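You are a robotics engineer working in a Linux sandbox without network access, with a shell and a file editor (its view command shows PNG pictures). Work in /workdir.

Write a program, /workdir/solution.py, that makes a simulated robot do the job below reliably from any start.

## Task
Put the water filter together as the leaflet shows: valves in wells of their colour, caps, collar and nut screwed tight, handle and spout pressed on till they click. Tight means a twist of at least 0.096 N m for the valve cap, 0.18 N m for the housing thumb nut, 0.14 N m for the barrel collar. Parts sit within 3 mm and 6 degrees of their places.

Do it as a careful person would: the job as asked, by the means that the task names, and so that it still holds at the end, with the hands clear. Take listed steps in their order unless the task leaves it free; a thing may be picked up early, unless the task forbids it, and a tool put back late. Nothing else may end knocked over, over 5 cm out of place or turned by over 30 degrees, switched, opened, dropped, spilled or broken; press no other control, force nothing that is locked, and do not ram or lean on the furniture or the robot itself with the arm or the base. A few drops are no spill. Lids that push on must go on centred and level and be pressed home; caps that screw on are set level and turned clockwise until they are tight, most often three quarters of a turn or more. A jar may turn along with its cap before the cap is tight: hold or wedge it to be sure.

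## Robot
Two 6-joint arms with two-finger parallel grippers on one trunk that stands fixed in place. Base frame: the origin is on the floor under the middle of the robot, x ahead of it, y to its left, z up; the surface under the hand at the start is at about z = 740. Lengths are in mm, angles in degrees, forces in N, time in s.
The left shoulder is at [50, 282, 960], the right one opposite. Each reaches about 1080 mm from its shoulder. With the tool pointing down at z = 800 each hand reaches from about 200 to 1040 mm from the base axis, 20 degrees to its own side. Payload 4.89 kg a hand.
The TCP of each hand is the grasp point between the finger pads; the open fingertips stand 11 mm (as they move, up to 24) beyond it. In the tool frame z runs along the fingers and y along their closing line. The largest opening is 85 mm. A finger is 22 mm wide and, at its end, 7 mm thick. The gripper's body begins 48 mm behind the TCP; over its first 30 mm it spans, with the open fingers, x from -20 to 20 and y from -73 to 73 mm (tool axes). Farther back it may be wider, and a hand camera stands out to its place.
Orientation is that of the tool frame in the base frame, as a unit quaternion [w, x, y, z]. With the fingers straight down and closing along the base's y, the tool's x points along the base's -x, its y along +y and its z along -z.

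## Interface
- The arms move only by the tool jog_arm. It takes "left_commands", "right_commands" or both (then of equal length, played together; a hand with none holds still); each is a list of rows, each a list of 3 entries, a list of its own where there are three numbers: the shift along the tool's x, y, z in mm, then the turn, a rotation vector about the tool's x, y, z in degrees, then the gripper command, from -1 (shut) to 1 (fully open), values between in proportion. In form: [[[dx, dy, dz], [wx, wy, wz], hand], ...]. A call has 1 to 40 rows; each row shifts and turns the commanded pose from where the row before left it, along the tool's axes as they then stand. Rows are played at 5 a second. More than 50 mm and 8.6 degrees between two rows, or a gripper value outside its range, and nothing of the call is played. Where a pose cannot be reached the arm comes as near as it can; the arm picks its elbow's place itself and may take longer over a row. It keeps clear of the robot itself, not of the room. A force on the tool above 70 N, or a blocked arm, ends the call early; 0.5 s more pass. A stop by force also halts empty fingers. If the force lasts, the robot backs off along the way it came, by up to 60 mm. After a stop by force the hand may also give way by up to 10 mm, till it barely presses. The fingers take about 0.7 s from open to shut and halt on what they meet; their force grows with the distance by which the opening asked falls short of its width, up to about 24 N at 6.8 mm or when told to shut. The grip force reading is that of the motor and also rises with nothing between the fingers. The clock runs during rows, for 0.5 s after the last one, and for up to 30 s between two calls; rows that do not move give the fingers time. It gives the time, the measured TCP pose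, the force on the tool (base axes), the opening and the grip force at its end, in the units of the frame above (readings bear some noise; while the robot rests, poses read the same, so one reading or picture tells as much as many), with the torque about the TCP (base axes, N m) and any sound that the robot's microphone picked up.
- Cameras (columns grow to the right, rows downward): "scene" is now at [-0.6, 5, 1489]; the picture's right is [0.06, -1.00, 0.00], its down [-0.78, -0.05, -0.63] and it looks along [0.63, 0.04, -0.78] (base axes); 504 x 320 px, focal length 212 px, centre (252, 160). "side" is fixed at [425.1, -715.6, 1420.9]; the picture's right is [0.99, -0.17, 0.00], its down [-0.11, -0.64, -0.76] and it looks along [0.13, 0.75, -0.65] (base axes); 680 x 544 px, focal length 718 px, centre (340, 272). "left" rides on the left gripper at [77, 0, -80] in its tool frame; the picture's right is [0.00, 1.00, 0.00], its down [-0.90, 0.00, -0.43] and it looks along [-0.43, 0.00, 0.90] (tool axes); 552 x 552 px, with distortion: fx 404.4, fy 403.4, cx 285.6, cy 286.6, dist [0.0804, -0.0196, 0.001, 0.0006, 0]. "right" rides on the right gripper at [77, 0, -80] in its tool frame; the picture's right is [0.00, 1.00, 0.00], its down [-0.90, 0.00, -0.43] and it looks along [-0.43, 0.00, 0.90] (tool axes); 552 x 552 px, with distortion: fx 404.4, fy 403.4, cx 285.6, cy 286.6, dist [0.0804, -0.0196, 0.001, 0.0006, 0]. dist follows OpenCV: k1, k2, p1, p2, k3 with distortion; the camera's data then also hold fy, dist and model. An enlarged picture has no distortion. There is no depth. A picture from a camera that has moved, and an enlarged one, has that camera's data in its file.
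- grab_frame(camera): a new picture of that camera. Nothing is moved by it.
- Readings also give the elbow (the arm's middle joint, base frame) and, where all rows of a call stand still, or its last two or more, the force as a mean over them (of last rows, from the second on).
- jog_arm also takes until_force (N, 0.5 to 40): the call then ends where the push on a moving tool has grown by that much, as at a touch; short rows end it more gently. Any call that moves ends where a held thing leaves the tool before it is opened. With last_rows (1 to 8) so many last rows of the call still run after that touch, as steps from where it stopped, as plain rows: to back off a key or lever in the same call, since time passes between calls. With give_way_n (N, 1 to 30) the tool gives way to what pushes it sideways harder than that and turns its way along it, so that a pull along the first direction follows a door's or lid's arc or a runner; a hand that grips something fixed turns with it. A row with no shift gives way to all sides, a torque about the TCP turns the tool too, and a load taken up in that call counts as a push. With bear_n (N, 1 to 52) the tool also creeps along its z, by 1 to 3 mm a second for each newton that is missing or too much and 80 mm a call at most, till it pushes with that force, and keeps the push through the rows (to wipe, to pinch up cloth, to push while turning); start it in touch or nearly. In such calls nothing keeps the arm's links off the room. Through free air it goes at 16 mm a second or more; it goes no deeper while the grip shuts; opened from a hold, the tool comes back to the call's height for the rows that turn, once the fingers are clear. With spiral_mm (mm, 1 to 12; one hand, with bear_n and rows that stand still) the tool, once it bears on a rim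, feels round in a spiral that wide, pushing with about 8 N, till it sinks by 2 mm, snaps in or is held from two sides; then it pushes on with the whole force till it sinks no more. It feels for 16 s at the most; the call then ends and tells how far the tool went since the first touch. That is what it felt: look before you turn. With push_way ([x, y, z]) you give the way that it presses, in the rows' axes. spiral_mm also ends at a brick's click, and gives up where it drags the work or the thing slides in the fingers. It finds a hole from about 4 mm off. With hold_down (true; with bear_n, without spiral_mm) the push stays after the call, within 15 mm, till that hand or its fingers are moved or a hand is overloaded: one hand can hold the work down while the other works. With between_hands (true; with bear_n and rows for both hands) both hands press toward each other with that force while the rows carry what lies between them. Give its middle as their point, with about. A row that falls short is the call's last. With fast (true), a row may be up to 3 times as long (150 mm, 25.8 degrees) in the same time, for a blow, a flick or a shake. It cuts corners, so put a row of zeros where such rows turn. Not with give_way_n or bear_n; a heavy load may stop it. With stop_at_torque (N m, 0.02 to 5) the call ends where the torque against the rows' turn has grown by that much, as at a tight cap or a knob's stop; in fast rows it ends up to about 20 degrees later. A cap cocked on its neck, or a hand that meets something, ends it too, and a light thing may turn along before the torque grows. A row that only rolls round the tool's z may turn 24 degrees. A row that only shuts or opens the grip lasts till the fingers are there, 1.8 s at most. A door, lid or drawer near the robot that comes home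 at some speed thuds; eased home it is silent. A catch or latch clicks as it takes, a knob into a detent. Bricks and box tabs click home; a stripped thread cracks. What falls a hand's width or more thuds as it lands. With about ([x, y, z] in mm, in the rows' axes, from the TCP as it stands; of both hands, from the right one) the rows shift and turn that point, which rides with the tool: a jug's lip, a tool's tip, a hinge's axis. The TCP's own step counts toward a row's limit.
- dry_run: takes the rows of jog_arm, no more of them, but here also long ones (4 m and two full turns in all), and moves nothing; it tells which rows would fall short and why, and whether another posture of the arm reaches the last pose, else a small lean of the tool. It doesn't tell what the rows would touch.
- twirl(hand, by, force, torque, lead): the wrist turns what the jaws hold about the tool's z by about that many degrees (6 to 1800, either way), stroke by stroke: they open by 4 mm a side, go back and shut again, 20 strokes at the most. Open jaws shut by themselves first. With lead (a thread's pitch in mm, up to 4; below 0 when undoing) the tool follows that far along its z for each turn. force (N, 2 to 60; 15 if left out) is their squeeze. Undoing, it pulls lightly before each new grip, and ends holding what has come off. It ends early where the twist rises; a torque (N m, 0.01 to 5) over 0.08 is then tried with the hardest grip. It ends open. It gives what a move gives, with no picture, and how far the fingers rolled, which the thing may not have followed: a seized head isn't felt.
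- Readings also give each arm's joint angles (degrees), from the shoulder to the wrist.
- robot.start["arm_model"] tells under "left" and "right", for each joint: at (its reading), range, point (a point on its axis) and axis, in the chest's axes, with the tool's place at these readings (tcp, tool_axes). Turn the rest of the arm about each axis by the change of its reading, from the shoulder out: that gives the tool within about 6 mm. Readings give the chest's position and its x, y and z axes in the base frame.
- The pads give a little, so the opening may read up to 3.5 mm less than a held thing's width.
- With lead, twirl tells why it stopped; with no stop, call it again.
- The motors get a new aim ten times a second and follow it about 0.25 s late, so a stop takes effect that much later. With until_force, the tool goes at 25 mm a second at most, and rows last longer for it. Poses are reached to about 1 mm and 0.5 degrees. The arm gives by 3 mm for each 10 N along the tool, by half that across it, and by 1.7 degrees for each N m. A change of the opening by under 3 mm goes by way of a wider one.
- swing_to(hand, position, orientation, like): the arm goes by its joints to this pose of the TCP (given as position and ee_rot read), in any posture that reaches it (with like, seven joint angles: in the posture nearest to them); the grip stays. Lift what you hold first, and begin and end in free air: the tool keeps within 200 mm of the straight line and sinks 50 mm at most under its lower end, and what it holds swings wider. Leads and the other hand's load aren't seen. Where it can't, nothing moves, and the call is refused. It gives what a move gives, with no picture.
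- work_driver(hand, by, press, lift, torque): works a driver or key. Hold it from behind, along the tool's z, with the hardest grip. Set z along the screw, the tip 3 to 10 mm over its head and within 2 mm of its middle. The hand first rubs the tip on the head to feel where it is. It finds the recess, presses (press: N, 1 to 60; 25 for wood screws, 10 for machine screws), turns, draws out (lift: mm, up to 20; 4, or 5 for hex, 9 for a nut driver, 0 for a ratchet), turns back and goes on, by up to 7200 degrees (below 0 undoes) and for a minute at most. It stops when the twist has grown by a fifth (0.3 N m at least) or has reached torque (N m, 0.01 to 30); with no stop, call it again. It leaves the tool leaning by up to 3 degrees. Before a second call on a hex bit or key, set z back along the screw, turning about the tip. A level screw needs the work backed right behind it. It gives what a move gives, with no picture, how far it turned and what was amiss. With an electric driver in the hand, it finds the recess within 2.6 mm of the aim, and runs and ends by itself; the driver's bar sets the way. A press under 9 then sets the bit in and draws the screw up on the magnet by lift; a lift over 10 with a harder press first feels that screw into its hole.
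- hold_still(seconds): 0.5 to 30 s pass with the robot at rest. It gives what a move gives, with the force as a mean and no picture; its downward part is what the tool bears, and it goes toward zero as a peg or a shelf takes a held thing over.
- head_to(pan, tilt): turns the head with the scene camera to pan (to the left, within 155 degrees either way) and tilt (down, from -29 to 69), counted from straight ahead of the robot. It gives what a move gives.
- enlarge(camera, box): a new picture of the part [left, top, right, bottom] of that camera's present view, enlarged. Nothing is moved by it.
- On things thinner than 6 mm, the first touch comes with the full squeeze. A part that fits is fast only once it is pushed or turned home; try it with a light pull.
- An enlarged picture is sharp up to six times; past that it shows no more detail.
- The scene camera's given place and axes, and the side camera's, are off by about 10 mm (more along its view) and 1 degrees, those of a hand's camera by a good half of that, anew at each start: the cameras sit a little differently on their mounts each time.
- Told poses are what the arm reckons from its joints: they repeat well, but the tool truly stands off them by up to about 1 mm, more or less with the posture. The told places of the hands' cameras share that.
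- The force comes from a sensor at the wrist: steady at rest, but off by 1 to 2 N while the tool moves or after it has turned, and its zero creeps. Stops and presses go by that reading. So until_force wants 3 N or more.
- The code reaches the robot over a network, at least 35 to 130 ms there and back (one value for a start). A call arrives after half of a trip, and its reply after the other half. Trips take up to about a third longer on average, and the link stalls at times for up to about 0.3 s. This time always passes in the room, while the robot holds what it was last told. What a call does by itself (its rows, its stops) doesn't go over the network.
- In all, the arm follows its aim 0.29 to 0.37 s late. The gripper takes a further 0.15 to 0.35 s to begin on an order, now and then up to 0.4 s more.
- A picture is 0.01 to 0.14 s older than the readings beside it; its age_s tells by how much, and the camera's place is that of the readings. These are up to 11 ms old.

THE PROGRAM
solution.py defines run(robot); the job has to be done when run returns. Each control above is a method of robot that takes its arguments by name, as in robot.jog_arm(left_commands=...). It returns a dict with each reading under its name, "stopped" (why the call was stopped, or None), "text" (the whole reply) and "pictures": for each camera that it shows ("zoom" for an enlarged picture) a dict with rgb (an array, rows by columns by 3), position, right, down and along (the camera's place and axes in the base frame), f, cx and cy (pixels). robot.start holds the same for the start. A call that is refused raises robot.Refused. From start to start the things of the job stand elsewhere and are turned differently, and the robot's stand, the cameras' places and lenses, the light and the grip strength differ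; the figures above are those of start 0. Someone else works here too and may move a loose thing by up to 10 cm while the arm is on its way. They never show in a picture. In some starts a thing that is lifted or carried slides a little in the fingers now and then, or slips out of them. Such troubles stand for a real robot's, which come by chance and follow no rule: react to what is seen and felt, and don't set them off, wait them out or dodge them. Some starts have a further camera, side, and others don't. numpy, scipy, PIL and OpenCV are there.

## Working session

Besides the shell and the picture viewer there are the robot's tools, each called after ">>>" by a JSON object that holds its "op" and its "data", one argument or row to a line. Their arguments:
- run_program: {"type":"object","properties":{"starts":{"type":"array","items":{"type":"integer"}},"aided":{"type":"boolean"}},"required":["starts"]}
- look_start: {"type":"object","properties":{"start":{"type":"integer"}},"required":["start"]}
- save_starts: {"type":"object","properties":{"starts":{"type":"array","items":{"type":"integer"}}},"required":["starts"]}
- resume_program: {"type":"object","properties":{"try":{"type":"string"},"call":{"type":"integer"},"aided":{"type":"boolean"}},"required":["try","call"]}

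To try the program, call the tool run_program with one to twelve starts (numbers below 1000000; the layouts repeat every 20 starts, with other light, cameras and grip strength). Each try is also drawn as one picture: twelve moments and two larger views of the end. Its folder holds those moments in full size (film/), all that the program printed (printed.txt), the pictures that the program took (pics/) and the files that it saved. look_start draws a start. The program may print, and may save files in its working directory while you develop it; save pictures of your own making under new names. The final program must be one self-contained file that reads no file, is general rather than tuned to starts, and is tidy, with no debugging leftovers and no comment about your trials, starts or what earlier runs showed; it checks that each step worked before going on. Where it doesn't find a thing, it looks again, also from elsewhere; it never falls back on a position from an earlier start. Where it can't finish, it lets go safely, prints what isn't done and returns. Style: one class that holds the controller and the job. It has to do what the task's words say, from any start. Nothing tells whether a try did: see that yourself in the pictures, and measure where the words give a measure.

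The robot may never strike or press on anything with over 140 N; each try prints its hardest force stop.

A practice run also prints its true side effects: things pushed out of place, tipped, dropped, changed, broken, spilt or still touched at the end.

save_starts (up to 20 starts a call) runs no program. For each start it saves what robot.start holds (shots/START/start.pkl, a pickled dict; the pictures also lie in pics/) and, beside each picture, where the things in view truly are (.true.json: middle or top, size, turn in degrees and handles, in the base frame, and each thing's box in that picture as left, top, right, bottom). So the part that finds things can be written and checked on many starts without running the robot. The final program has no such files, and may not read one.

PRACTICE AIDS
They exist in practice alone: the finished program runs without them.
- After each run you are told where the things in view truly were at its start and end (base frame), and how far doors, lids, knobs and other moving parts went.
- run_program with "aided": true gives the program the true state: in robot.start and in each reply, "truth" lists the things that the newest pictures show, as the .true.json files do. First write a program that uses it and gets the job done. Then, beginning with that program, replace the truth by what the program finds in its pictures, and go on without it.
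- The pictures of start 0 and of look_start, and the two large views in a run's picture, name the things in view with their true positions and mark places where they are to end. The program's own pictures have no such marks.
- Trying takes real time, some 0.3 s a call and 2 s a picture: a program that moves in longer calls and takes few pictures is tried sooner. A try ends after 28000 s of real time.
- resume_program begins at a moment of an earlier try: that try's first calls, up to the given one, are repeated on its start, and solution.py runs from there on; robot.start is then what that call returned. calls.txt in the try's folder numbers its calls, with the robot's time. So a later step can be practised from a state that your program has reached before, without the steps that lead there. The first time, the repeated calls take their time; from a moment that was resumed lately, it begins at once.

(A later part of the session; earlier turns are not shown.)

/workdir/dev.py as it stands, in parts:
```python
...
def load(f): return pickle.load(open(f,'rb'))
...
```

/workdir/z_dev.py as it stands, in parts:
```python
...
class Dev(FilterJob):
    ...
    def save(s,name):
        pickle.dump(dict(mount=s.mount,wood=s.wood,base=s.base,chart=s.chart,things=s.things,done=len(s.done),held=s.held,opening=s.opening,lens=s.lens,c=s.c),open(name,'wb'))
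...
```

>>> {"op": "run_program", "data": {
  "starts": [281,283,292,293,295,296,298,326,8130,46217,120739,655004]
}}

```text
start 281: the program ran to its end; ended at 1204 s after 788 calls; force stops 0; side effects: none; picture: runs/049_start281/film.png
truly, at the start (base frame, mm): filter base middle [514.0, -76.0, 801.0], turned 81.0 degrees; red valve middle [646.0, 231.0, 751.0], turned 40.0 degrees; blue valve middle [424.0, -47.0, 751.0], turned -117.0 degrees; seal middle [368.0, -149.0, 760.0], turned -74.0 degrees; seal middle [387.0, -217.0, 760.0], turned -74.0 degrees; carbon core middle [322.0, -295.0, 775.0], turned 98.0 degrees; ceramic element middle [433.0, -298.0, 775.0], turned -92.0 degrees; filter housing middle [611.0, -312.0, 782.0], turned 149.0 degrees; piston middle [577.0, 242.0, 806.0], turned -107.0 degrees; valve cap middle [390.0, 233.0, 753.0], turned 167.0 degrees; valve cap middle [383.0, 298.0, 753.0], turned 67.0 degrees; housing thumb nut middle [376.0, -318.0, 747.0], turned 3.0 degrees; barrel collar middle [536.0, 379.0, 748.0], turned 119.0 degrees; pump handle middle [377.0, 108.0, 756.0], turned 38.0 degrees; spout middle [523.0, 160.0, 771.0], turned 31.0 degrees; piston stand middle [577.0, 242.0, 752.0], turned -107.0 degrees
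truly, at the end (base frame, mm): filter base middle [513.0, -76.0, 801.0], turned 81.0 degrees; red valve middle [495.0, -187.0, 777.0], turned 171.0 degrees; blue valve middle [514.0, -69.0, 777.0], turned -147.0 degrees; seal middle [523.0, -5.0, 768.0], turned -103.0 degrees; seal middle [524.0, -6.0, 843.0], turned -75.0 degrees; carbon core middle [524.0, -6.0, 806.0], turned 139.0 degrees; ceramic element middle [524.0, -5.0, 806.0], turned -67.0 degrees; filter housing middle [523.0, -6.0, 808.0], turned 157.0 degrees; piston middle [505.0, -128.0, 822.0], turned -66.0 degrees; valve cap middle [514.0, -69.0, 780.0], turned 137.0 degrees; valve cap middle [495.0, -187.0, 780.0], turned 178.0 degrees; housing thumb nut middle [524.0, -6.0, 857.0], turned -33.0 degrees; barrel collar middle [504.0, -128.0, 840.0], turned 150.0 degrees; pump handle middle [505.0, -128.0, 881.0], turned 29.0 degrees; spout middle [535.0, 70.0, 801.0], turned 82.0 degrees

start 283: the program ran to its end; ended at 1185 s after 744 calls; force stops 0; side effects: none; picture: runs/049_start283/film.png
truly, at the start (base frame, mm): filter base middle [646.0, -6.0, 801.0], turned 76.0 degrees; red valve middle [825.0, -47.0, 751.0], turned 91.0 degrees; blue valve middle [649.0, 179.0, 751.0], turned 78.0 degrees; seal middle [522.0, -89.0, 760.0], turned -90.0 degrees; seal middle [522.0, -159.0, 760.0], turned -90.0 degrees; carbon core middle [476.0, -234.0, 775.0], turned 107.0 degrees; ceramic element middle [615.0, -347.0, 775.0], turned -77.0 degrees; filter housing middle [797.0, -291.0, 782.0], turned 26.0 degrees; piston middle [783.0, 205.0, 806.0], turned -78.0 degrees; valve cap middle [680.0, 327.0, 753.0], turned 75.0 degrees; valve cap middle [875.0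, 339.0, 753.0], turned 156.0 degrees; housing thumb nut middle [764.0, -125.0, 747.0], turned 26.0 degrees; barrel collar middle [502.0, 80.0, 748.0], turned 78.0 degrees; pump handle middle [499.0, 316.0, 756.0], turned -34.0 degrees; spout middle [512.0, 201.0, 771.0], turned 170.0 degrees; piston stand middle [783.0, 205.0, 752.0], turned -78.0 degrees
truly, at the end (base frame, mm): filter base middle [645.0, -6.0, 801.0], turned 76.0 degrees; red valve middle [617.0, -116.0, 777.0], turned -163.0 degrees; blue valve middle [647.0, 1.0, 777.0], turned 104.0 degrees; seal middle [663.0, 63.0, 768.0], turned -12.0 degrees; seal middle [663.0, 62.0, 843.0], turned -48.0 degrees; carbon core middle [663.0, 63.0, 806.0], turned 133.0 degrees; ceramic element middle [664.0, 63.0, 806.0], turned -48.0 degrees; filter housing middle [663.0, 62.0, 808.0], turned 28.0 degrees; piston middle [632.0, -58.0, 822.0], turned -32.0 degrees; valve cap middle [647.0, 1.0, 780.0], turned 12.0 degrees; valve cap middle [617.0, -116.0, 780.0], turned -87.0 degrees; housing thumb nut middle [663.0, 63.0, 857.0], turned -38.0 degrees; barrel collar middle [632.0, -57.0, 840.0], turned 64.0 degrees; pump handle middle [632.0, -58.0, 881.0], turned 1.0 degrees; spout middle [682.0, 137.0, 801.0], turned 75.0 degrees

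start 292: the program ran to its end; ended at 1074 s after 634 calls; force stops 0; side effects: none; picture: runs/049_start292/film.png
truly, at the start (base frame, mm): filter base middle [530.0, 37.0, 801.0], turned -92.0 degrees; red valve middle [629.0, -58.0, 751.0], turned 174.0 degrees; blue valve middle [381.0, 128.0, 751.0], turned 53.0 degrees; seal middle [432.0, -87.0, 760.0], turned -97.0 degrees; seal middle [423.0, -156.0, 760.0], turned -97.0 degrees; carbon core middle [639.0, 150.0, 775.0], turned -24.0 degrees; ceramic element middle [588.0, -158.0, 775.0], turned -97.0 degrees; filter housing middle [715.0, 145.0, 782.0], turned -149.0 degrees; piston middle [720.0, 230.0, 806.0], turned -92.0 degrees; valve cap middle [542.0, 319.0, 753.0], turned 141.0 degrees; valve cap middle [519.0, 458.0, 753.0], turned -40.0 degrees; housing thumb nut middle [442.0, -261.0, 747.0], turned 149.0 degrees; barrel collar middle [726.0, 353.0, 748.0], turned -151.0 degrees; pump handle middle [417.0, 467.0, 756.0], turned 179.0 degrees; spout middle [348.0, -98.0, 771.0], turned 179.0 degrees; piston stand middle [720.0, 230.0, 752.0], turned -92.0 degrees
truly, at the end (base frame, mm): filter base middle [530.0, 37.0, 801.0], turned -92.0 degrees; red valve middle [534.0, 150.0, 777.0], turned 101.0 degrees; blue valve middle [529.0, 30.0, 777.0], turned -159.0 degrees; seal middle [527.0, -34.0, 843.0], turned -113.0 degrees; seal middle [528.0, -34.0, 768.0], turned -87.0 degrees; carbon core middle [527.0, -34.0, 806.0], turned 34.0 degrees; ceramic element middle [528.0, -35.0, 806.0], turned -76.0 degrees; filter housing middle [527.0, -34.0, 808.0], turned -95.0 degrees; piston middle [532.0, 90.0, 822.0], turned -44.0 degrees; valve cap middle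 [534.0, 150.0, 780.0], turned 89.0 degrees; valve cap middle [530.0, 30.0, 780.0], turned 68.0 degrees; housing thumb nut middle [527.0, -34.0, 857.0], turned 100.0 degrees; barrel collar middle [532.0, 90.0, 840.0], turned -114.0 degrees; pump handle middle [532.0, 90.0, 881.0], turned 136.0 degrees; spout middle [525.0, -110.0, 801.0], turned -92.0 degrees

start 293: the program ran to its end; ended at 1143 s after 676 calls; force stops 0; side effects: none; picture: runs/049_start293/film.png
truly, at the start (base frame, mm): filter base middle [487.0, -108.0, 801.0], turned -99.0 degrees; red valve middle [514.0, 87.0, 751.0], turned 164.0 degrees; blue valve middle [606.0, -19.0, 751.0], turned -80.0 degrees; seal middle [346.0, -186.0, 760.0], turned -101.0 degrees; seal middle [332.0, -255.0, 760.0], turned -101.0 degrees; carbon core middle [524.0, -302.0, 775.0], turned -103.0 degrees; ceramic element middle [599.0, -279.0, 775.0], turned -150.0 degrees; filter housing middle [445.0, -360.0, 782.0], turned 153.0 degrees; piston middle [611.0, 155.0, 806.0], turned -101.0 degrees; valve cap middle [651.0, -8.0, 753.0], turned -8.0 degrees; valve cap middle [340.0, 223.0, 753.0], turned 64.0 degrees; housing thumb nut middle [585.0, -422.0, 747.0], turned 99.0 degrees; barrel collar middle [440.0, 144.0, 748.0], turned 179.0 degrees; pump handle middle [332.0, -6.0, 756.0], turned 108.0 degrees; spout middle [308.0, 71.0, 771.0], turned 22.0 degrees; piston stand middle [611.0, 155.0, 752.0], turned -101.0 degrees
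truly, at the end (base frame, mm): filter base middle [486.0, -108.0, 801.0], turned -99.0 degrees; red valve middle [504.0, 3.0, 777.0], turned 165.0 degrees; blue valve middle [486.0, -115.0, 777.0], turned 30.0 degrees; seal middle [476.0, -179.0, 768.0], turned -97.0 degrees; seal middle [476.0, -179.0, 843.0], turned -102.0 degrees; carbon core middle [475.0, -179.0, 806.0], turned -62.0 degrees; ceramic element middle [476.0, -179.0, 806.0], turned -126.0 degrees; filter housing middle [475.0, -179.0, 808.0], turned 168.0 degrees; piston middle [494.0, -56.0, 822.0], turned -49.0 degrees; valve cap middle [504.0, 3.0, 780.0], turned -88.0 degrees; valve cap middle [485.0, -115.0, 780.0], turned 114.0 degrees; housing thumb nut middle [475.0, -179.0, 857.0], turned 61.0 degrees; barrel collar middle [495.0, -56.0, 840.0], turned -120.0 degrees; pump handle middle [494.0, -56.0, 881.0], turned 89.0 degrees; spout middle [463.0, -254.0, 801.0], turned -100.0 degrees; seal rest middle [339.0, -221.0, 753.0], turned -101.0 degrees
spout: the spout was not seen in its seat

start 295: the program ran to its end; ended at 1165 s after 748 calls; force stops 0; side effects: none; picture: runs/049_start295/film.png
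truly, at the start (base frame, mm): filter base middle [607.0, -25.0, 801.0], turned -90.0 degrees; red valve middle [414.0, 83.0, 751.0], turned 125.0 degrees; blue valve middle [490.0, -54.0, 751.0], turned 56.0 degrees; seal middle [466.0, -111.0, 760.0], turned -88.0 degrees; seal middle [469.0, -181.0, 760.0], turned -88.0 degrees; carbon core middle [598.0, 165.0, 775.0], turned -33.0 degrees; ceramic element middle [700.0, -100.0, 775.0], turned -96.0 degrees; filter housing middle [552.0, -250.0, 782.0], turned -76.0 degrees; piston middle [667.0, 218.0, 806.0], turned -73.0 degrees; valve cap middle [703.0, 67.0, 753.0], turned 129.0 degrees; valve cap middle [467.0, 227.0, 753.0], turned -151.0 degrees; housing thumb nut middle [659.0, -236.0, 747.0], turned 100.0 degrees; barrel collar middle [490.0, 162.0, 748.0], turned -171.0 degrees; pump handle middle [485.0, 82.0, 756.0], turned -179.0 degrees; spout middle [415.0, -294.0, 771.0], turned -7.0 degrees; piston stand middle [667.0, 218.0, 752.0], turned -73.0 degrees
truly, at the end (base frame, mm): filter base middle [607.0, -25.0, 801.0], turned -90.0 degrees; red valve middle [608.0, 88.0, 777.0], turned 104.0 degrees; blue valve middle [606.0, -33.0, 777.0], turned 106.0 degrees; seal middle [606.0, -96.0, 768.0], turned -89.0 degrees; seal middle [606.0, -97.0, 843.0], turned -81.0 degrees; carbon core middle [606.0, -97.0, 806.0], turned 28.0 degrees; ceramic element middle [606.0, -97.0, 806.0], turned -83.0 degrees; filter housing middle [606.0, -97.0, 808.0], turned -60.0 degrees; piston middle [607.0, 27.0, 822.0], turned -13.0 degrees; valve cap middle [607.0, 88.0, 780.0], turned 98.0 degrees; valve cap middle [607.0, -32.0, 780.0], turned 19.0 degrees; housing thumb nut middle [606.0, -96.0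, 857.0], turned 62.0 degrees; barrel collar middle [607.0, 28.0, 840.0], turned -81.0 degrees; pump handle middle [607.0, 27.0, 881.0], turned -79.0 degrees; spout middle [605.0, -173.0, 801.0], turned -90.0 degrees

start 296: the program ran to its end; ended at 1303 s after 774 calls; force stops 0; side effects: none; picture: runs/049_start296/film.png
truly, at the start (base frame, mm): filter base middle [509.0, 89.0, 801.0], turned -91.0 degrees; red valve middle [355.0, 398.0, 751.0], turned 67.0 degrees; blue valve middle [300.0, -107.0, 751.0], turned -37.0 degrees; seal middle [393.0, 14.0, 760.0], turned -74.0 degrees; seal middle [411.0, -54.0, 760.0], turned -74.0 degrees; carbon core middle [583.0, -68.0, 775.0], turned 142.0 degrees; ceramic element middle [374.0, -171.0, 775.0], turned 15.0 degrees; filter housing middle [265.0, -47.0, 782.0], turned -107.0 degrees; piston middle [621.0, 359.0, 806.0], turned -73.0 degrees; valve cap middle [488.0, 440.0, 753.0], turned 99.0 degrees; valve cap middle [413.0, 300.0, 753.0], turned 48.0 degrees; housing thumb nut middle [303.0, 65.0, 747.0], turned 1.0 degrees; barrel collar middle [413.0, 506.0, 748.0], turned -76.0 degrees; pump handle middle [351.0, 286.0, 756.0], turned -90.0 degrees; spout middle [541.0, 301.0, 771.0], turned 14.0 degrees; seal rest middle [402.0, -20.0, 753.0], turned -74.0 degrees
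truly, at the end (base frame, mm): filter base middle [508.0, 89.0, 801.0], turned -91.0 degrees; red valve middle [512.0, 202.0, 777.0], turned -5.0 degrees; blue valve middle [508.0, 82.0, 777.0], turned 151.0 degrees; seal middle [506.0, 17.0, 843.0], turned -22.0 degrees; seal middle [507.0, 17.0, 768.0], turned 12.0 degrees; carbon core middle [507.0, 18.0, 806.0], turned 170.0 degrees; ceramic element middle [506.0, 18.0, 806.0], turned 35.0 degrees; filter housing middle [507.0, 17.0, 808.0], turned -44.0 degrees; piston middle [510.0, 141.0, 822.0], turned -35.0 degrees; valve cap middle [508.0, 82.0, 780.0], turned -152.0 degrees; valve cap middle [511.0, 202.0, 780.0], turned -4.0 degrees; housing thumb nut middle [506.0, 18.0, 857.0], turned -11.0 degrees; barrel collar middle [510.0, 142.0, 840.0], turned -68.0 degrees; pump handle middle [510.0, 141.0, 881.0], turned -42.0 degrees; spout middle [505.0, -59.0, 801.0], turned -90.0 degrees; piston stand middle [621.0, 359.0, 752.0], turned -73.0 degrees
ceramic element: the ceramic element is no longer where it was

start 298: the program ran to its end; ended at 1100 s after 659 calls; force stops 0; side effects: none; picture: runs/049_start298/film.png
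truly, at the start (base frame, mm): filter base middle [572.0, 10.0, 801.0], turned -88.0 degrees; blue valve middle [650.0, 109.0, 751.0], turned -132.0 degrees; seal middle [408.0, -136.0, 760.0], turned -83.0 degrees; seal middle [416.0, -205.0, 760.0], turned -83.0 degrees; carbon core middle [484.0, -72.0, 775.0], turned -3.0 degrees; ceramic element middle [665.0, -135.0, 775.0], turned 77.0 degrees; filter housing middle [521.0, -290.0, 782.0], turned 37.0 degrees; piston middle [670.0, 187.0, 806.0], turned -74.0 degrees; valve cap middle [448.0, 142.0, 753.0], turned -10.0 degrees; valve cap middle [620.0, 265.0, 753.0], turned 82.0 degrees; housing thumb nut middle [606.0, -344.0, 747.0], turned 105.0 degrees; barrel collar middle [539.0, 237.0, 748.0], turned -76.0 degrees; pump handle middle [708.0, 0.0, 756.0], turned -127.0 degrees; spout middle [351.0, -43.0, 771.0], turned 139.0 degrees; seal rest middle [412.0, -170.0, 753.0], turned -83.0 degrees; spout block middle [425.0, 0.0, 751.0], turned -90.0 degrees
truly, at the end (base frame, mm): filter base middle [570.0, 10.0, 801.0], turned -89.0 degrees; blue valve middle [570.0, 3.0, 777.0], turned -21.0 degrees; seal middle [571.0, -61.0, 768.0], turned 168.0 degrees; seal middle [571.0, -61.0, 843.0], turned 179.0 degrees; carbon core middle [571.0, -60.0, 806.0], turned -81.0 degrees; ceramic element middle [571.0, -60.0, 806.0], turned -1.0 degrees; filter housing middle [571.0, -60.0, 808.0], turned -51.0 degrees; piston middle [569.0, 63.0, 822.0], turned -112.0 degrees; valve cap middle [570.0, 3.0, 780.0], turned 142.0 degrees; valve cap middle [568.0, 123.0, 780.0], turned 32.0 degrees; housing thumb nut middle [571.0, -61.0, 857.0], turned -36.0 degrees; barrel collar middle [569.0, 63.0, 840.0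], turned -115.0 degrees; pump handle middle [569.0, 63.0, 881.0], turned -156.0 degrees; spout middle [573.0, -137.0, 801.0], turned -89.0 degrees

start 326: the program ran to its end; ended at 1183 s after 685 calls; force stops 0; side effects: none; picture: runs/049_start326/film.png
truly, at the start (base frame, mm): filter base middle [591.0, 82.0, 801.0], turned -65.0 degrees; red valve middle [370.0, 243.0, 751.0], turned 79.0 degrees; blue valve middle [366.0, 188.0, 751.0], turned -17.0 degrees; seal middle [439.0, 3.0, 760.0], turned -90.0 degrees; seal middle [440.0, -67.0, 760.0], turned -90.0 degrees; carbon core middle [419.0, 161.0, 775.0], turned -20.0 degrees; ceramic element middle [358.0, 54.0, 775.0], turned -11.0 degrees; filter housing middle [528.0, -303.0, 782.0], turned 96.0 degrees; piston middle [568.0, 308.0, 806.0], turned -59.0 degrees; valve cap middle [630.0, 389.0, 753.0], turned -86.0 degrees; valve cap middle [568.0, 431.0, 753.0], turned 74.0 degrees; housing thumb nut middle [374.0, -185.0, 747.0], turned 89.0 degrees; barrel collar middle [481.0, 478.0, 748.0], turned 41.0 degrees; pump handle middle [608.0, 529.0, 756.0], turned -178.0 degrees; spout middle [349.0, -66.0, 771.0], turned -22.0 degrees; piston stand middle [568.0, 308.0, 752.0], turned -59.0 degrees
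truly, at the end (base frame, mm): filter base middle [590.0, 81.0, 801.0], turned -65.0 degrees; red valve middle [542.0, 183.0, 777.0], turned 63.0 degrees; blue valve middle [593.0, 75.0, 777.0], turned 79.0 degrees; seal middle [619.0, 17.0, 843.0], turned -122.0 degrees; seal middle [620.0, 17.0, 768.0], turned -69.0 degrees; carbon core middle [620.0, 17.0, 806.0], turned -27.0 degrees; ceramic element middle [620.0, 17.0, 806.0], turned -25.0 degrees; filter housing middle [620.0, 17.0, 808.0], turned 33.0 degrees; piston middle [567.0, 130.0, 822.0], turned -84.0 degrees; valve cap middle [593.0, 75.0, 780.0], turned -22.0 degrees; valve cap middle [542.0, 184.0, 780.0], turned 40.0 degrees; housing thumb nut middle [620.0, 17.0, 857.0], turned 12.0 degrees; barrel collar middle [568.0, 130.0, 840.0], turned -15.0 degrees; pump handle middle [567.0, 130.0, 881.0], turned 56.0 degrees; spout middle [652.0, -52.0, 801.0], turned -65.0 degrees; piston stand middle [568.0, 308.0, 752.0], turned -59.0 degrees
valve cap: the valve cap is no longer where it was

start 8130: the program ran to its end; ended at 1059 s after 636 calls; force stops 0; side effects: none; picture: runs/049_start8130/film.png
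truly, at the start (base frame, mm): filter base middle [530.0, 95.0, 801.0], turned -75.0 degrees; red valve middle [393.0, 74.0, 751.0], turned 22.0 degrees; blue valve middle [246.0, -28.0, 751.0], turned 147.0 degrees; seal middle [308.0, 21.0, 760.0], turned -79.0 degrees; seal middle [321.0, -48.0, 760.0], turned -79.0 degrees; carbon core middle [322.0, -145.0, 775.0], turned 165.0 degrees; ceramic element middle [393.0, -246.0, 775.0], turned 169.0 degrees; filter housing middle [621.0, -146.0, 782.0], turned -90.0 degrees; piston middle [390.0, 289.0, 806.0], turned -92.0 degrees; valve cap middle [321.0, 506.0, 753.0], turned 50.0 degrees; valve cap middle [264.0, 323.0, 753.0], turned 16.0 degrees; housing thumb nut middle [529.0, -249.0, 747.0], turned 69.0 degrees; barrel collar middle [537.0, 428.0, 748.0], turned 52.0 degrees; pump handle middle [554.0, 302.0, 756.0], turned -110.0 degrees; spout middle [402.0, -124.0, 771.0], turned 135.0 degrees; leaflet middle [775.0, 48.0, 873.0], turned -86.0 degrees
truly, at the end (base frame, mm): filter base middle [529.0, 95.0, 801.0], turned -75.0 degrees; red valve middle [499.0, 204.0, 777.0], turned 17.0 degrees; blue valve middle [531.0, 88.0, 777.0], turned -148.0 degrees; seal middle [547.0, 26.0, 768.0], turned -76.0 degrees; seal middle [547.0, 26.0, 843.0], turned -99.0 degrees; carbon core middle [547.0, 26.0, 806.0], turned -179.0 degrees; ceramic element middle [546.0, 26.0, 806.0], turned 107.0 degrees; filter housing middle [547.0, 26.0, 808.0], turned -169.0 degrees; piston middle [515.0, 146.0, 822.0], turned -127.0 degrees; valve cap middle [530.0, 88.0, 780.0], turned -14.0 degrees; valve cap middle [499.0, 204.0, 780.0], turned -34.0 degrees; housing thumb nut middle [547.0, 26.0, 857.0], turned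 -65.0 degrees; barrel collar middle [515.0, 146.0, 840.0], turned -3.0 degrees; pump handle middle [515.0, 146.0, 881.0], turned -144.0 degrees; spout middle [567.0, -48.0, 801.0], turned -75.0 degrees; piston stand middle [390.0, 289.0, 752.0], turned -92.0 degrees

start 46217: the program ran to its end; ended at 1153 s after 681 calls; force stops 0; side effects: none; picture: runs/049_start46217/film.png
truly, at the start (base frame, mm): filter base middle [585.0, -8.0, 801.0], turned -92.0 degrees; red valve middle [699.0, 345.0, 751.0], turned 163.0 degrees; blue valve middle [442.0, 79.0, 751.0], turned -108.0 degrees; seal middle [486.0, -142.0, 760.0], turned -88.0 degrees; seal middle [489.0, -212.0, 760.0], turned -88.0 degrees; carbon core middle [405.0, -257.0, 775.0], turned 95.0 degrees; ceramic element middle [675.0, -27.0, 775.0], turned 91.0 degrees; filter housing middle [609.0, -226.0, 782.0], turned 44.0 degrees; piston middle [759.0, 205.0, 806.0], turned -87.0 degrees; valve cap middle [629.0, 299.0, 753.0], turned -55.0 degrees; valve cap middle [674.0, 166.0, 753.0], turned 98.0 degrees; housing thumb nut middle [626.0, -312.0, 747.0], turned 14.0 degrees; barrel collar middle [552.0, 234.0, 748.0], turned -155.0 degrees; pump handle middle [465.0, 167.0, 756.0], turned -70.0 degrees; spout middle [725.0, -201.0, 771.0], turned 132.0 degrees; seal rest middle [487.0, -177.0, 753.0], turned -88.0 degrees
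truly, at the end (base frame, mm): filter base middle [584.0, -7.0, 801.0], turned -92.0 degrees; red valve middle [589.0, 105.0, 777.0], turned 99.0 degrees; blue valve middle [584.0, -14.0, 777.0], turned -24.0 degrees; seal middle [582.0, -79.0, 843.0], turned -93.0 degrees; seal middle [581.0, -78.0, 768.0], turned -86.0 degrees; carbon core middle [581.0, -78.0, 806.0], turned 142.0 degrees; ceramic element middle [582.0, -79.0, 806.0], turned 102.0 degrees; filter housing middle [581.0, -79.0, 808.0], turned 47.0 degrees; piston middle [587.0, 45.0, 822.0], turned -30.0 degrees; valve cap middle [589.0, 105.0, 780.0], turned -108.0 degrees; valve cap middle [584.0, -14.0, 780.0], turned -124.0 degrees; housing thumb nut middle [581.0, -78.0, 857.0], turned -20.0 degrees; barrel collar middle [587.0, 45.0, 840.0], turned -96.0 degrees; pump handle middle [587.0, 45.0, 881.0], turned -2.0 degrees; spout middle [578.0, -155.0, 801.0], turned -92.0 degrees
housing thumb nut: the housing thumb nut slipped out of the fingers

start 120739: the program ran to its end; ended at 1118 s after 665 calls; force stops 0; side effects: none; picture: runs/049_start120739/film.png
truly, at the start (base frame, mm): filter base middle [560.0, -37.0, 801.0], turned 79.0 degrees; red valve middle [261.0, 308.0, 751.0], turned -59.0 degrees; blue valve middle [313.0, -80.0, 751.0], turned 20.0 degrees; seal middle [404.0, -140.0, 760.0], turned -95.0 degrees; seal middle [397.0, -210.0, 760.0], turned -95.0 degrees; carbon core middle [512.0, -349.0, 775.0], turned -107.0 degrees; ceramic element middle [441.0, -419.0, 775.0], turned 85.0 degrees; filter housing middle [428.0, 31.0, 782.0], turned 90.0 degrees; piston middle [566.0, 172.0, 806.0], turned -99.0 degrees; valve cap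 middle [509.0, 309.0, 753.0], turned -64.0 degrees; valve cap middle [369.0, 354.0, 753.0], turned 67.0 degrees; housing thumb nut middle [257.0, -240.0, 747.0], turned -151.0 degrees; barrel collar middle [427.0, 224.0, 748.0], turned -152.0 degrees; pump handle middle [338.0, 96.0, 756.0], turned 166.0 degrees; spout middle [279.0, 198.0, 771.0], turned -11.0 degrees; piston stand middle [566.0, 172.0, 752.0], turned -99.0 degrees
truly, at the end (base frame, mm): filter base middle [560.0, -38.0, 801.0], turned 79.0 degrees; red valve middle [539.0, -149.0, 777.0], turned 15.0 degrees; blue valve middle [562.0, -30.0, 777.0], turned -71.0 degrees; seal middle [574.0, 31.0, 768.0], turned 2.0 degrees; seal middle [574.0, 32.0, 843.0], turned -100.0 degrees; carbon core middle [574.0, 31.0, 806.0], turned -58.0 degrees; ceramic element middle [574.0, 31.0, 806.0], turned 126.0 degrees; filter housing middle [574.0, 32.0, 808.0], turned 125.0 degrees; piston middle [550.0, -90.0, 822.0], turned -50.0 degrees; valve cap middle [562.0, -31.0, 780.0], turned -126.0 degrees; valve cap middle [538.0, -149.0, 780.0], turned 175.0 degrees; housing thumb nut middle [574.0, 32.0, 857.0], turned 139.0 degrees; barrel collar middle [550.0, -90.0, 840.0], turned -103.0 degrees; pump handle middle [550.0, -90.0, 881.0], turned 155.0 degrees; spout middle [589.0, 107.0, 801.0], turned 79.0 degrees

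start 655004: the program ran to its end; ended at 1054 s after 619 calls; force stops 0; side effects: none; picture: runs/049_start655004/film.png
truly, at the start (base frame, mm): filter base middle [590.0, 94.0, 801.0], turned -83.0 degrees; red valve middle [325.0, 111.0, 751.0], turned 133.0 degrees; blue valve middle [431.0, 73.0, 751.0], turned 38.0 degrees; seal middle [384.0, -37.0, 760.0], turned -94.0 degrees; seal middle [379.0, -107.0, 760.0], turned -94.0 degrees; carbon core middle [560.0, -123.0, 775.0], turned -115.0 degrees; ceramic element middle [632.0, -154.0, 775.0], turned -144.0 degrees; filter housing middle [460.0, -140.0, 782.0], turned -90.0 degrees; piston middle [607.0, 348.0, 806.0], turned -126.0 degrees; valve cap middle [385.0, 259.0, 753.0], turned -139.0 degrees; valve cap middle [324.0, 172.0, 753.0], turned 40.0 degrees; housing thumb nut middle [497.0, 93.0, 747.0], turned 70.0 degrees; barrel collar middle [402.0, 418.0, 748.0], turned 92.0 degrees; pump handle middle [504.0, 474.0, 756.0], turned 30.0 degrees; spout middle [387.0, -234.0, 771.0], turned 49.0 degrees; leaflet middle [823.0, 62.0, 873.0], turned -102.0 degrees
truly, at the end (base frame, mm): filter base middle [590.0, 94.0, 801.0], turned -84.0 degrees; red valve middle [578.0, 207.0, 777.0], turned 108.0 degrees; blue valve middle [591.0, 87.0, 777.0], turned -156.0 degrees; seal middle [598.0, 24.0, 843.0], turned -133.0 degrees; seal middle [598.0, 23.0, 768.0], turned -81.0 degrees; carbon core middle [598.0, 24.0, 806.0], turned -179.0 degrees; ceramic element middle [598.0, 24.0, 806.0], turned 145.0 degrees; filter housing middle [598.0, 23.0, 808.0], turned -130.0 degrees; piston middle [584.0, 147.0, 822.0], turned 179.0 degrees; valve cap middle [578.0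, 207.0, 780.0], turned 178.0 degrees; valve cap middle [591.0, 87.0, 780.0], turned -164.0 degrees; housing thumb nut middle [598.0, 24.0, 857.0], turned -55.0 degrees; barrel collar middle [584.0, 147.0, 840.0], turned 28.0 degrees; pump handle middle [584.0, 147.0, 881.0], turned -84.0 degrees; spout middle [606.0, -53.0, 801.0], turned -84.0 degrees; piston stand middle [607.0, 348.0, 752.0], turned -126.0 degrees
```

```bash
cd /workdir && ls runs/049_start293 && ls runs/049_start293/pics | tail -30 && tail -n 75 runs/049_start293/calls.txt | cut -c1-220
```

```text
calls.txt
film
film.png
pics
printed.txt
solution.py
697_left.json
697_left.png
699_left.json
699_left.png
701_left.json
701_left.png
703_left.json
703_left.png
706_right.json
706_right.png
708_right.json
708_right.png
710_right.json
710_right.png
712_right.json
712_right.png
714_zoom.json
714_zoom.png
716_zoom.json
716_zoom.png
718_zoom.json
718_zoom.png
720_zoom.json
720_zoom.png
722_right.json
722_right.png
724_zoom.json
724_zoom.png
730_right.json
730_right.png
602 1011.6 s jog_arm
603 1011.7 s grab_frame
604 1016.4 s jog_arm
605 1020.4 s jog_arm
606 1020.5 s grab_frame
607 1022.3 s jog_arm
608 1022.4 s enlarge
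609 1025.7 s jog_arm
610 1027.2 s jog_arm
611 1029.0 s jog_arm
612 1032.3 s jog_arm
613 1032.5 s enlarge
614 1034.1 s jog_arm
615 1035.4 s jog_arm
616 1036.4 s jog_arm
617 1037.3 s jog_arm
618 1038.3 s jog_arm
619 1039.3 s jog_arm
620 1042.4 s jog_arm
621 1044.2 s jog_arm
622 1045.9 s jog_arm
623 1046.0 s grab_frame
624 1049.5 s jog_arm
625 1049.6 s grab_frame
626 1051.5 s jog_arm
627 1051.5 s enlarge
628 1056.2 s jog_arm
629 1057.8 s jog_arm
630 1059.5 s jog_arm
631 1065.0 s jog_arm
632 1065.1 s enlarge
633 1067.2 s jog_arm
634 1068.6 s jog_arm
635 1070.5 s jog_arm
636 1071.9 s jog_arm
637 1075.5 s jog_arm
638 1077.1 s jog_arm
639 1079.7 s jog_arm
640 1079.8 s grab_frame
641 1082.9 s jog_arm
642 1085.7 s jog_arm
643 1085.8 s grab_frame
644 1088.6 s jog_arm
645 1088.7 s grab_frame
646 1091.3 s jog_arm
647 1091.4 s grab_frame
648 1094.2 s jog_arm
649 1094.3 s grab_frame
650 1096.8 s jog_arm
651 1099.5 s jog_arm
652 1099.6 s grab_frame
653 1102.4 s jog_arm
654 1102.5 s grab_frame
655 1105.1 s jog_arm
656 1105.2 s grab_frame
657 1108.1 s jog_arm
658 1108.2 s grab_frame
659 1116.9 s jog_arm
660 1117.0 s enlarge
661 1119.4 s jog_arm
662 1119.5 s enlarge
663 1122.0 s jog_arm
664 1122.0 s enlarge
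665 1124.5 s jog_arm
666 1124.6 s enlarge
667 1127.2 s jog_arm
668 1127.3 s grab_frame
669 1129.6 s jog_arm
670 1129.7 s enlarge
671 1134.3 s jog_arm
672 1135.9 s jog_arm
673 1137.2 s jog_arm
674 1139.8 s jog_arm
675 1139.9 s grab_frame
676 1143.1 s jog_arm
```

View /workdir/runs/049_start293/film.png

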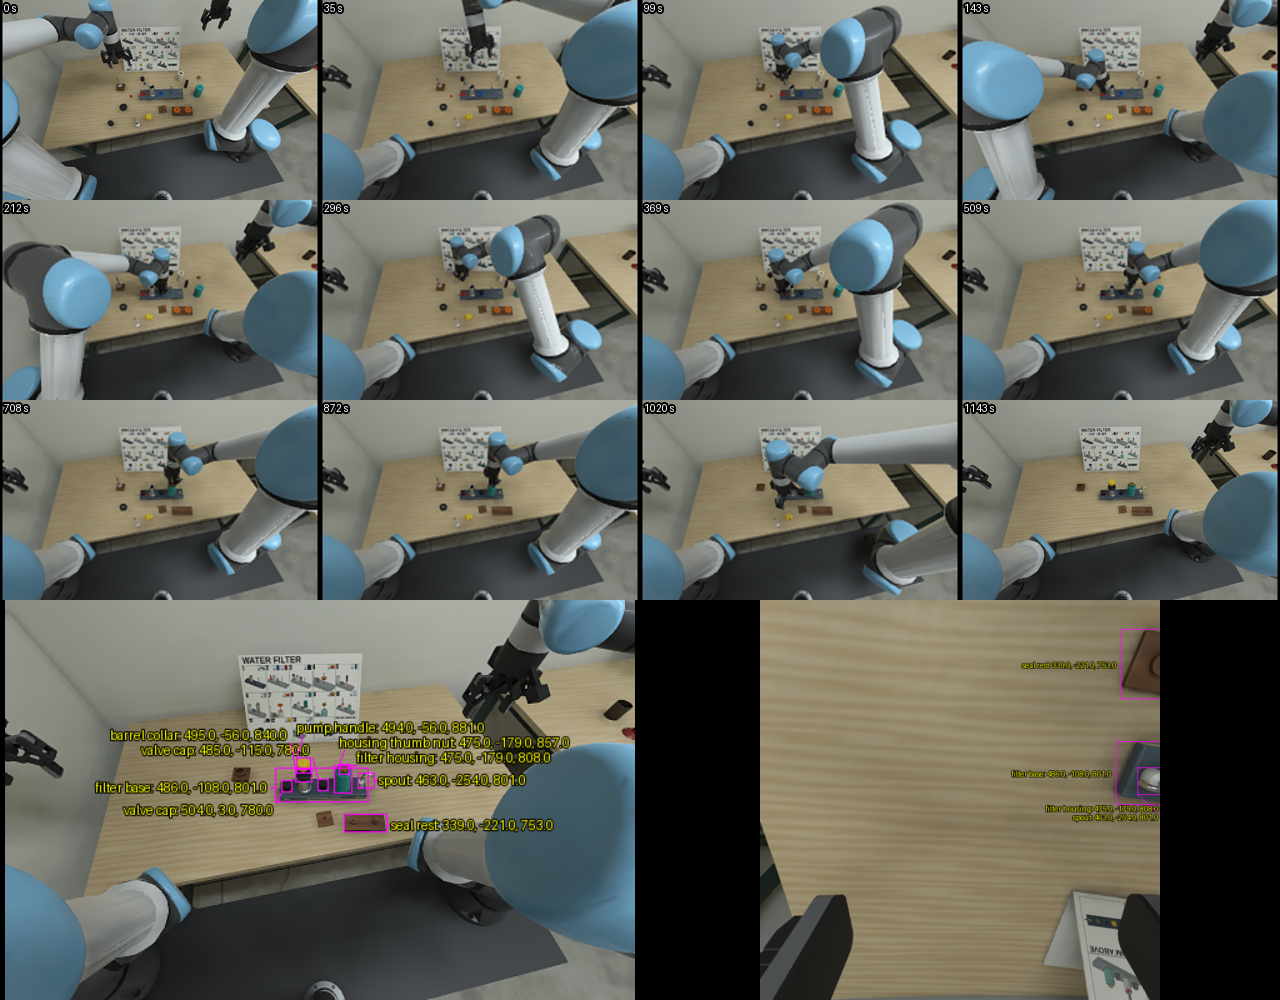

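```bash
cd /workdir && ls runs/049_start293/pics | grep png | tail -22 | tr '\n' ' ' && python - <<'E'
from PIL import Image
import glob,json
fs=sorted(glob.glob('runs/049_start293/pics/*.png'))
i=[k for k,f in enumerate(fs) if '697_' in f][0]
sel=[fs[i-1],fs[-1],fs[-2]]
print(sel)
for f in sel: 
    j=json.load(open(f[:-3]+'json')); print({k:j[k] for k in j if k in('position','along','age_s')})
im=Image.new('RGB',(552*3,552))
for k,f in enumerate(sel): im.paste(Image.open(f).resize((552,552)),(552*k,0))
im.save('v/s293.png')
E
cmp solution.py runs/049_start293/solution.py && echo "same file"; grep -n "Bag(pitch\|thread=" solution.py
```

```text
661_zoom.png 666_zoom.png 676_right.png 678_right.png 680_zoom.png 685_zoom.png 694_right.png 697_left.png 699_left.png 701_left.png 703_left.png 706_right.png 708_right.png 710_right.png 712_right.png 714_zoom.png 716_zoom.png 718_zoom.png 720_zoom.png 722_right.png 724_zoom.png 730_right.png ['runs/049_start293/pics/694_right.png', 'runs/049_start293/pics/730_right.png', 'runs/049_start293/pics/724_zoom.png']
{'position': [451.8, -316.9, 1045.7], 'along': [0.0735, 0.4209, -0.9042], 'age_s': 0.041}
{'position': [452.5, -316.6, 1046.4], 'along': [0.0751, 0.4195, -0.9046], 'age_s': 0.047}
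{'position': [450.8, -316.9, 960.8], 'along': [0.0781, 0.427, -0.9008], 'age_s': 0.037}
same file
162:def step(name, site, top, gates, seat, thread=None, snaps=False, free_at=None):
168:    return Bag(name=name, kind=KINDS[name], site=site, top=top, gates=gates, seat=seat, thread=thread, snaps=snaps,
173:CAP_THREAD = Bag(pitch=2.0, turns=3, tight=0.096, nudge=1, firm=0.26)
174:NUT_THREAD = Bag(pitch=1.25, turns=6, tight=0.18, nudge=2, firm=0.65)
175:COLLAR_THREAD = Bag(pitch=3.0, turns=3, tight=0.14, nudge=1, firm=0.34)
```

View /workdir/v/s293.png

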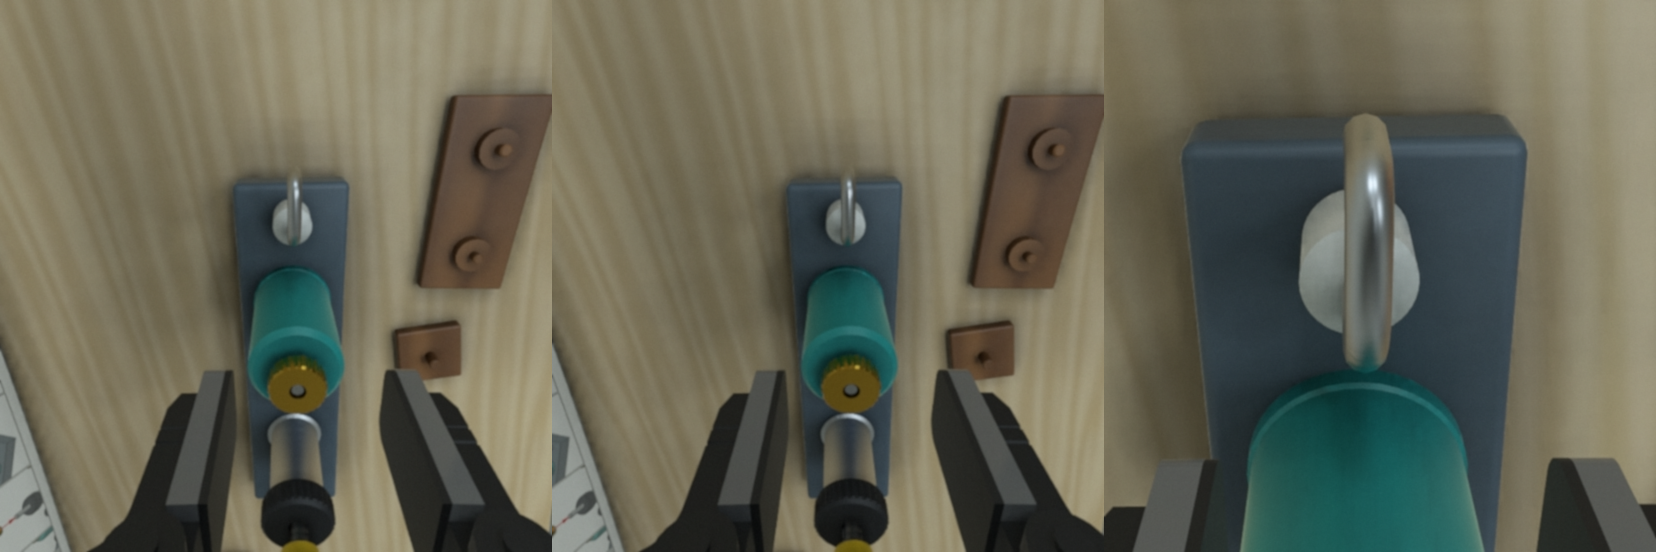

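```bash
cd /workdir && python - <<'E'
from PIL import Image, ImageDraw
import glob
im=Image.new('RGB',(400*4,400*3))
for k,s in enumerate([281,283,292,293,295,296,298,326,8130,46217,120739,655004]):
    fs=sorted(glob.glob(f'runs/049_start{s}/pics/*.png'),key=lambda f:int(f.split('/')[-1].split('_')[0]))
    t=Image.open(fs[-1]).convert('RGB').resize((400,400)); ImageDraw.Draw(t).text((5,5),str(s),fill=(255,0,0))
    im.paste(t,(400*(k%4),400*(k//4)))
im.save('v/ends049.png')
E
grep -H . runs/049_*/printed.txt; grep -n "open(\|truth\|import " solution.py; cmp solution.py /tmp/solution_final1.py && echo unchanged
```

```text
runs/049_start293/printed.txt:spout: the spout was not seen in its seat
runs/049_start296/printed.txt:ceramic element: the ceramic element is no longer where it was
runs/049_start326/printed.txt:valve cap: the valve cap is no longer where it was
runs/049_start46217/printed.txt:housing thumb nut: the housing thumb nut slipped out of the fingers
1:from contextlib import suppress
2:from functools import cache
3:from types import SimpleNamespace as Bag
5:import cv2
6:import numpy as np
7:from scipy.ndimage import median_filter
8:from scipy.spatial.transform import Rotation
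unchanged
```

View /workdir/v/ends049.png

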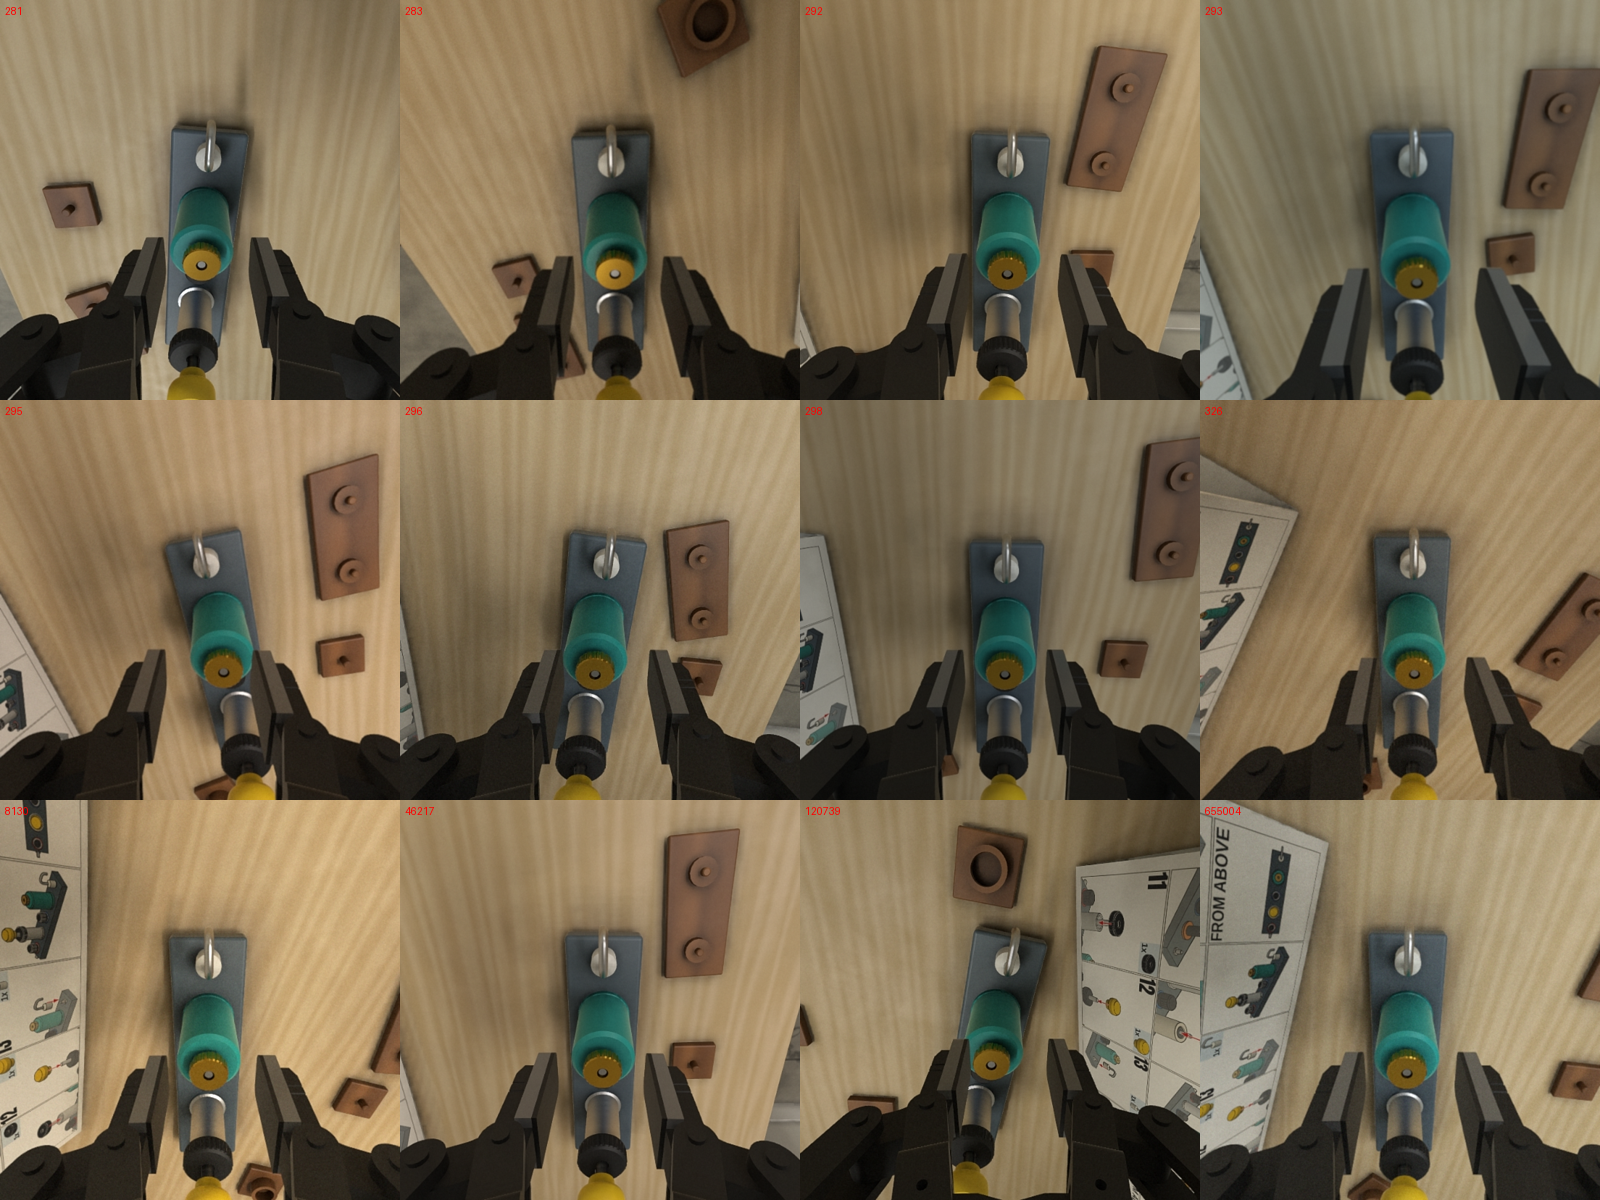

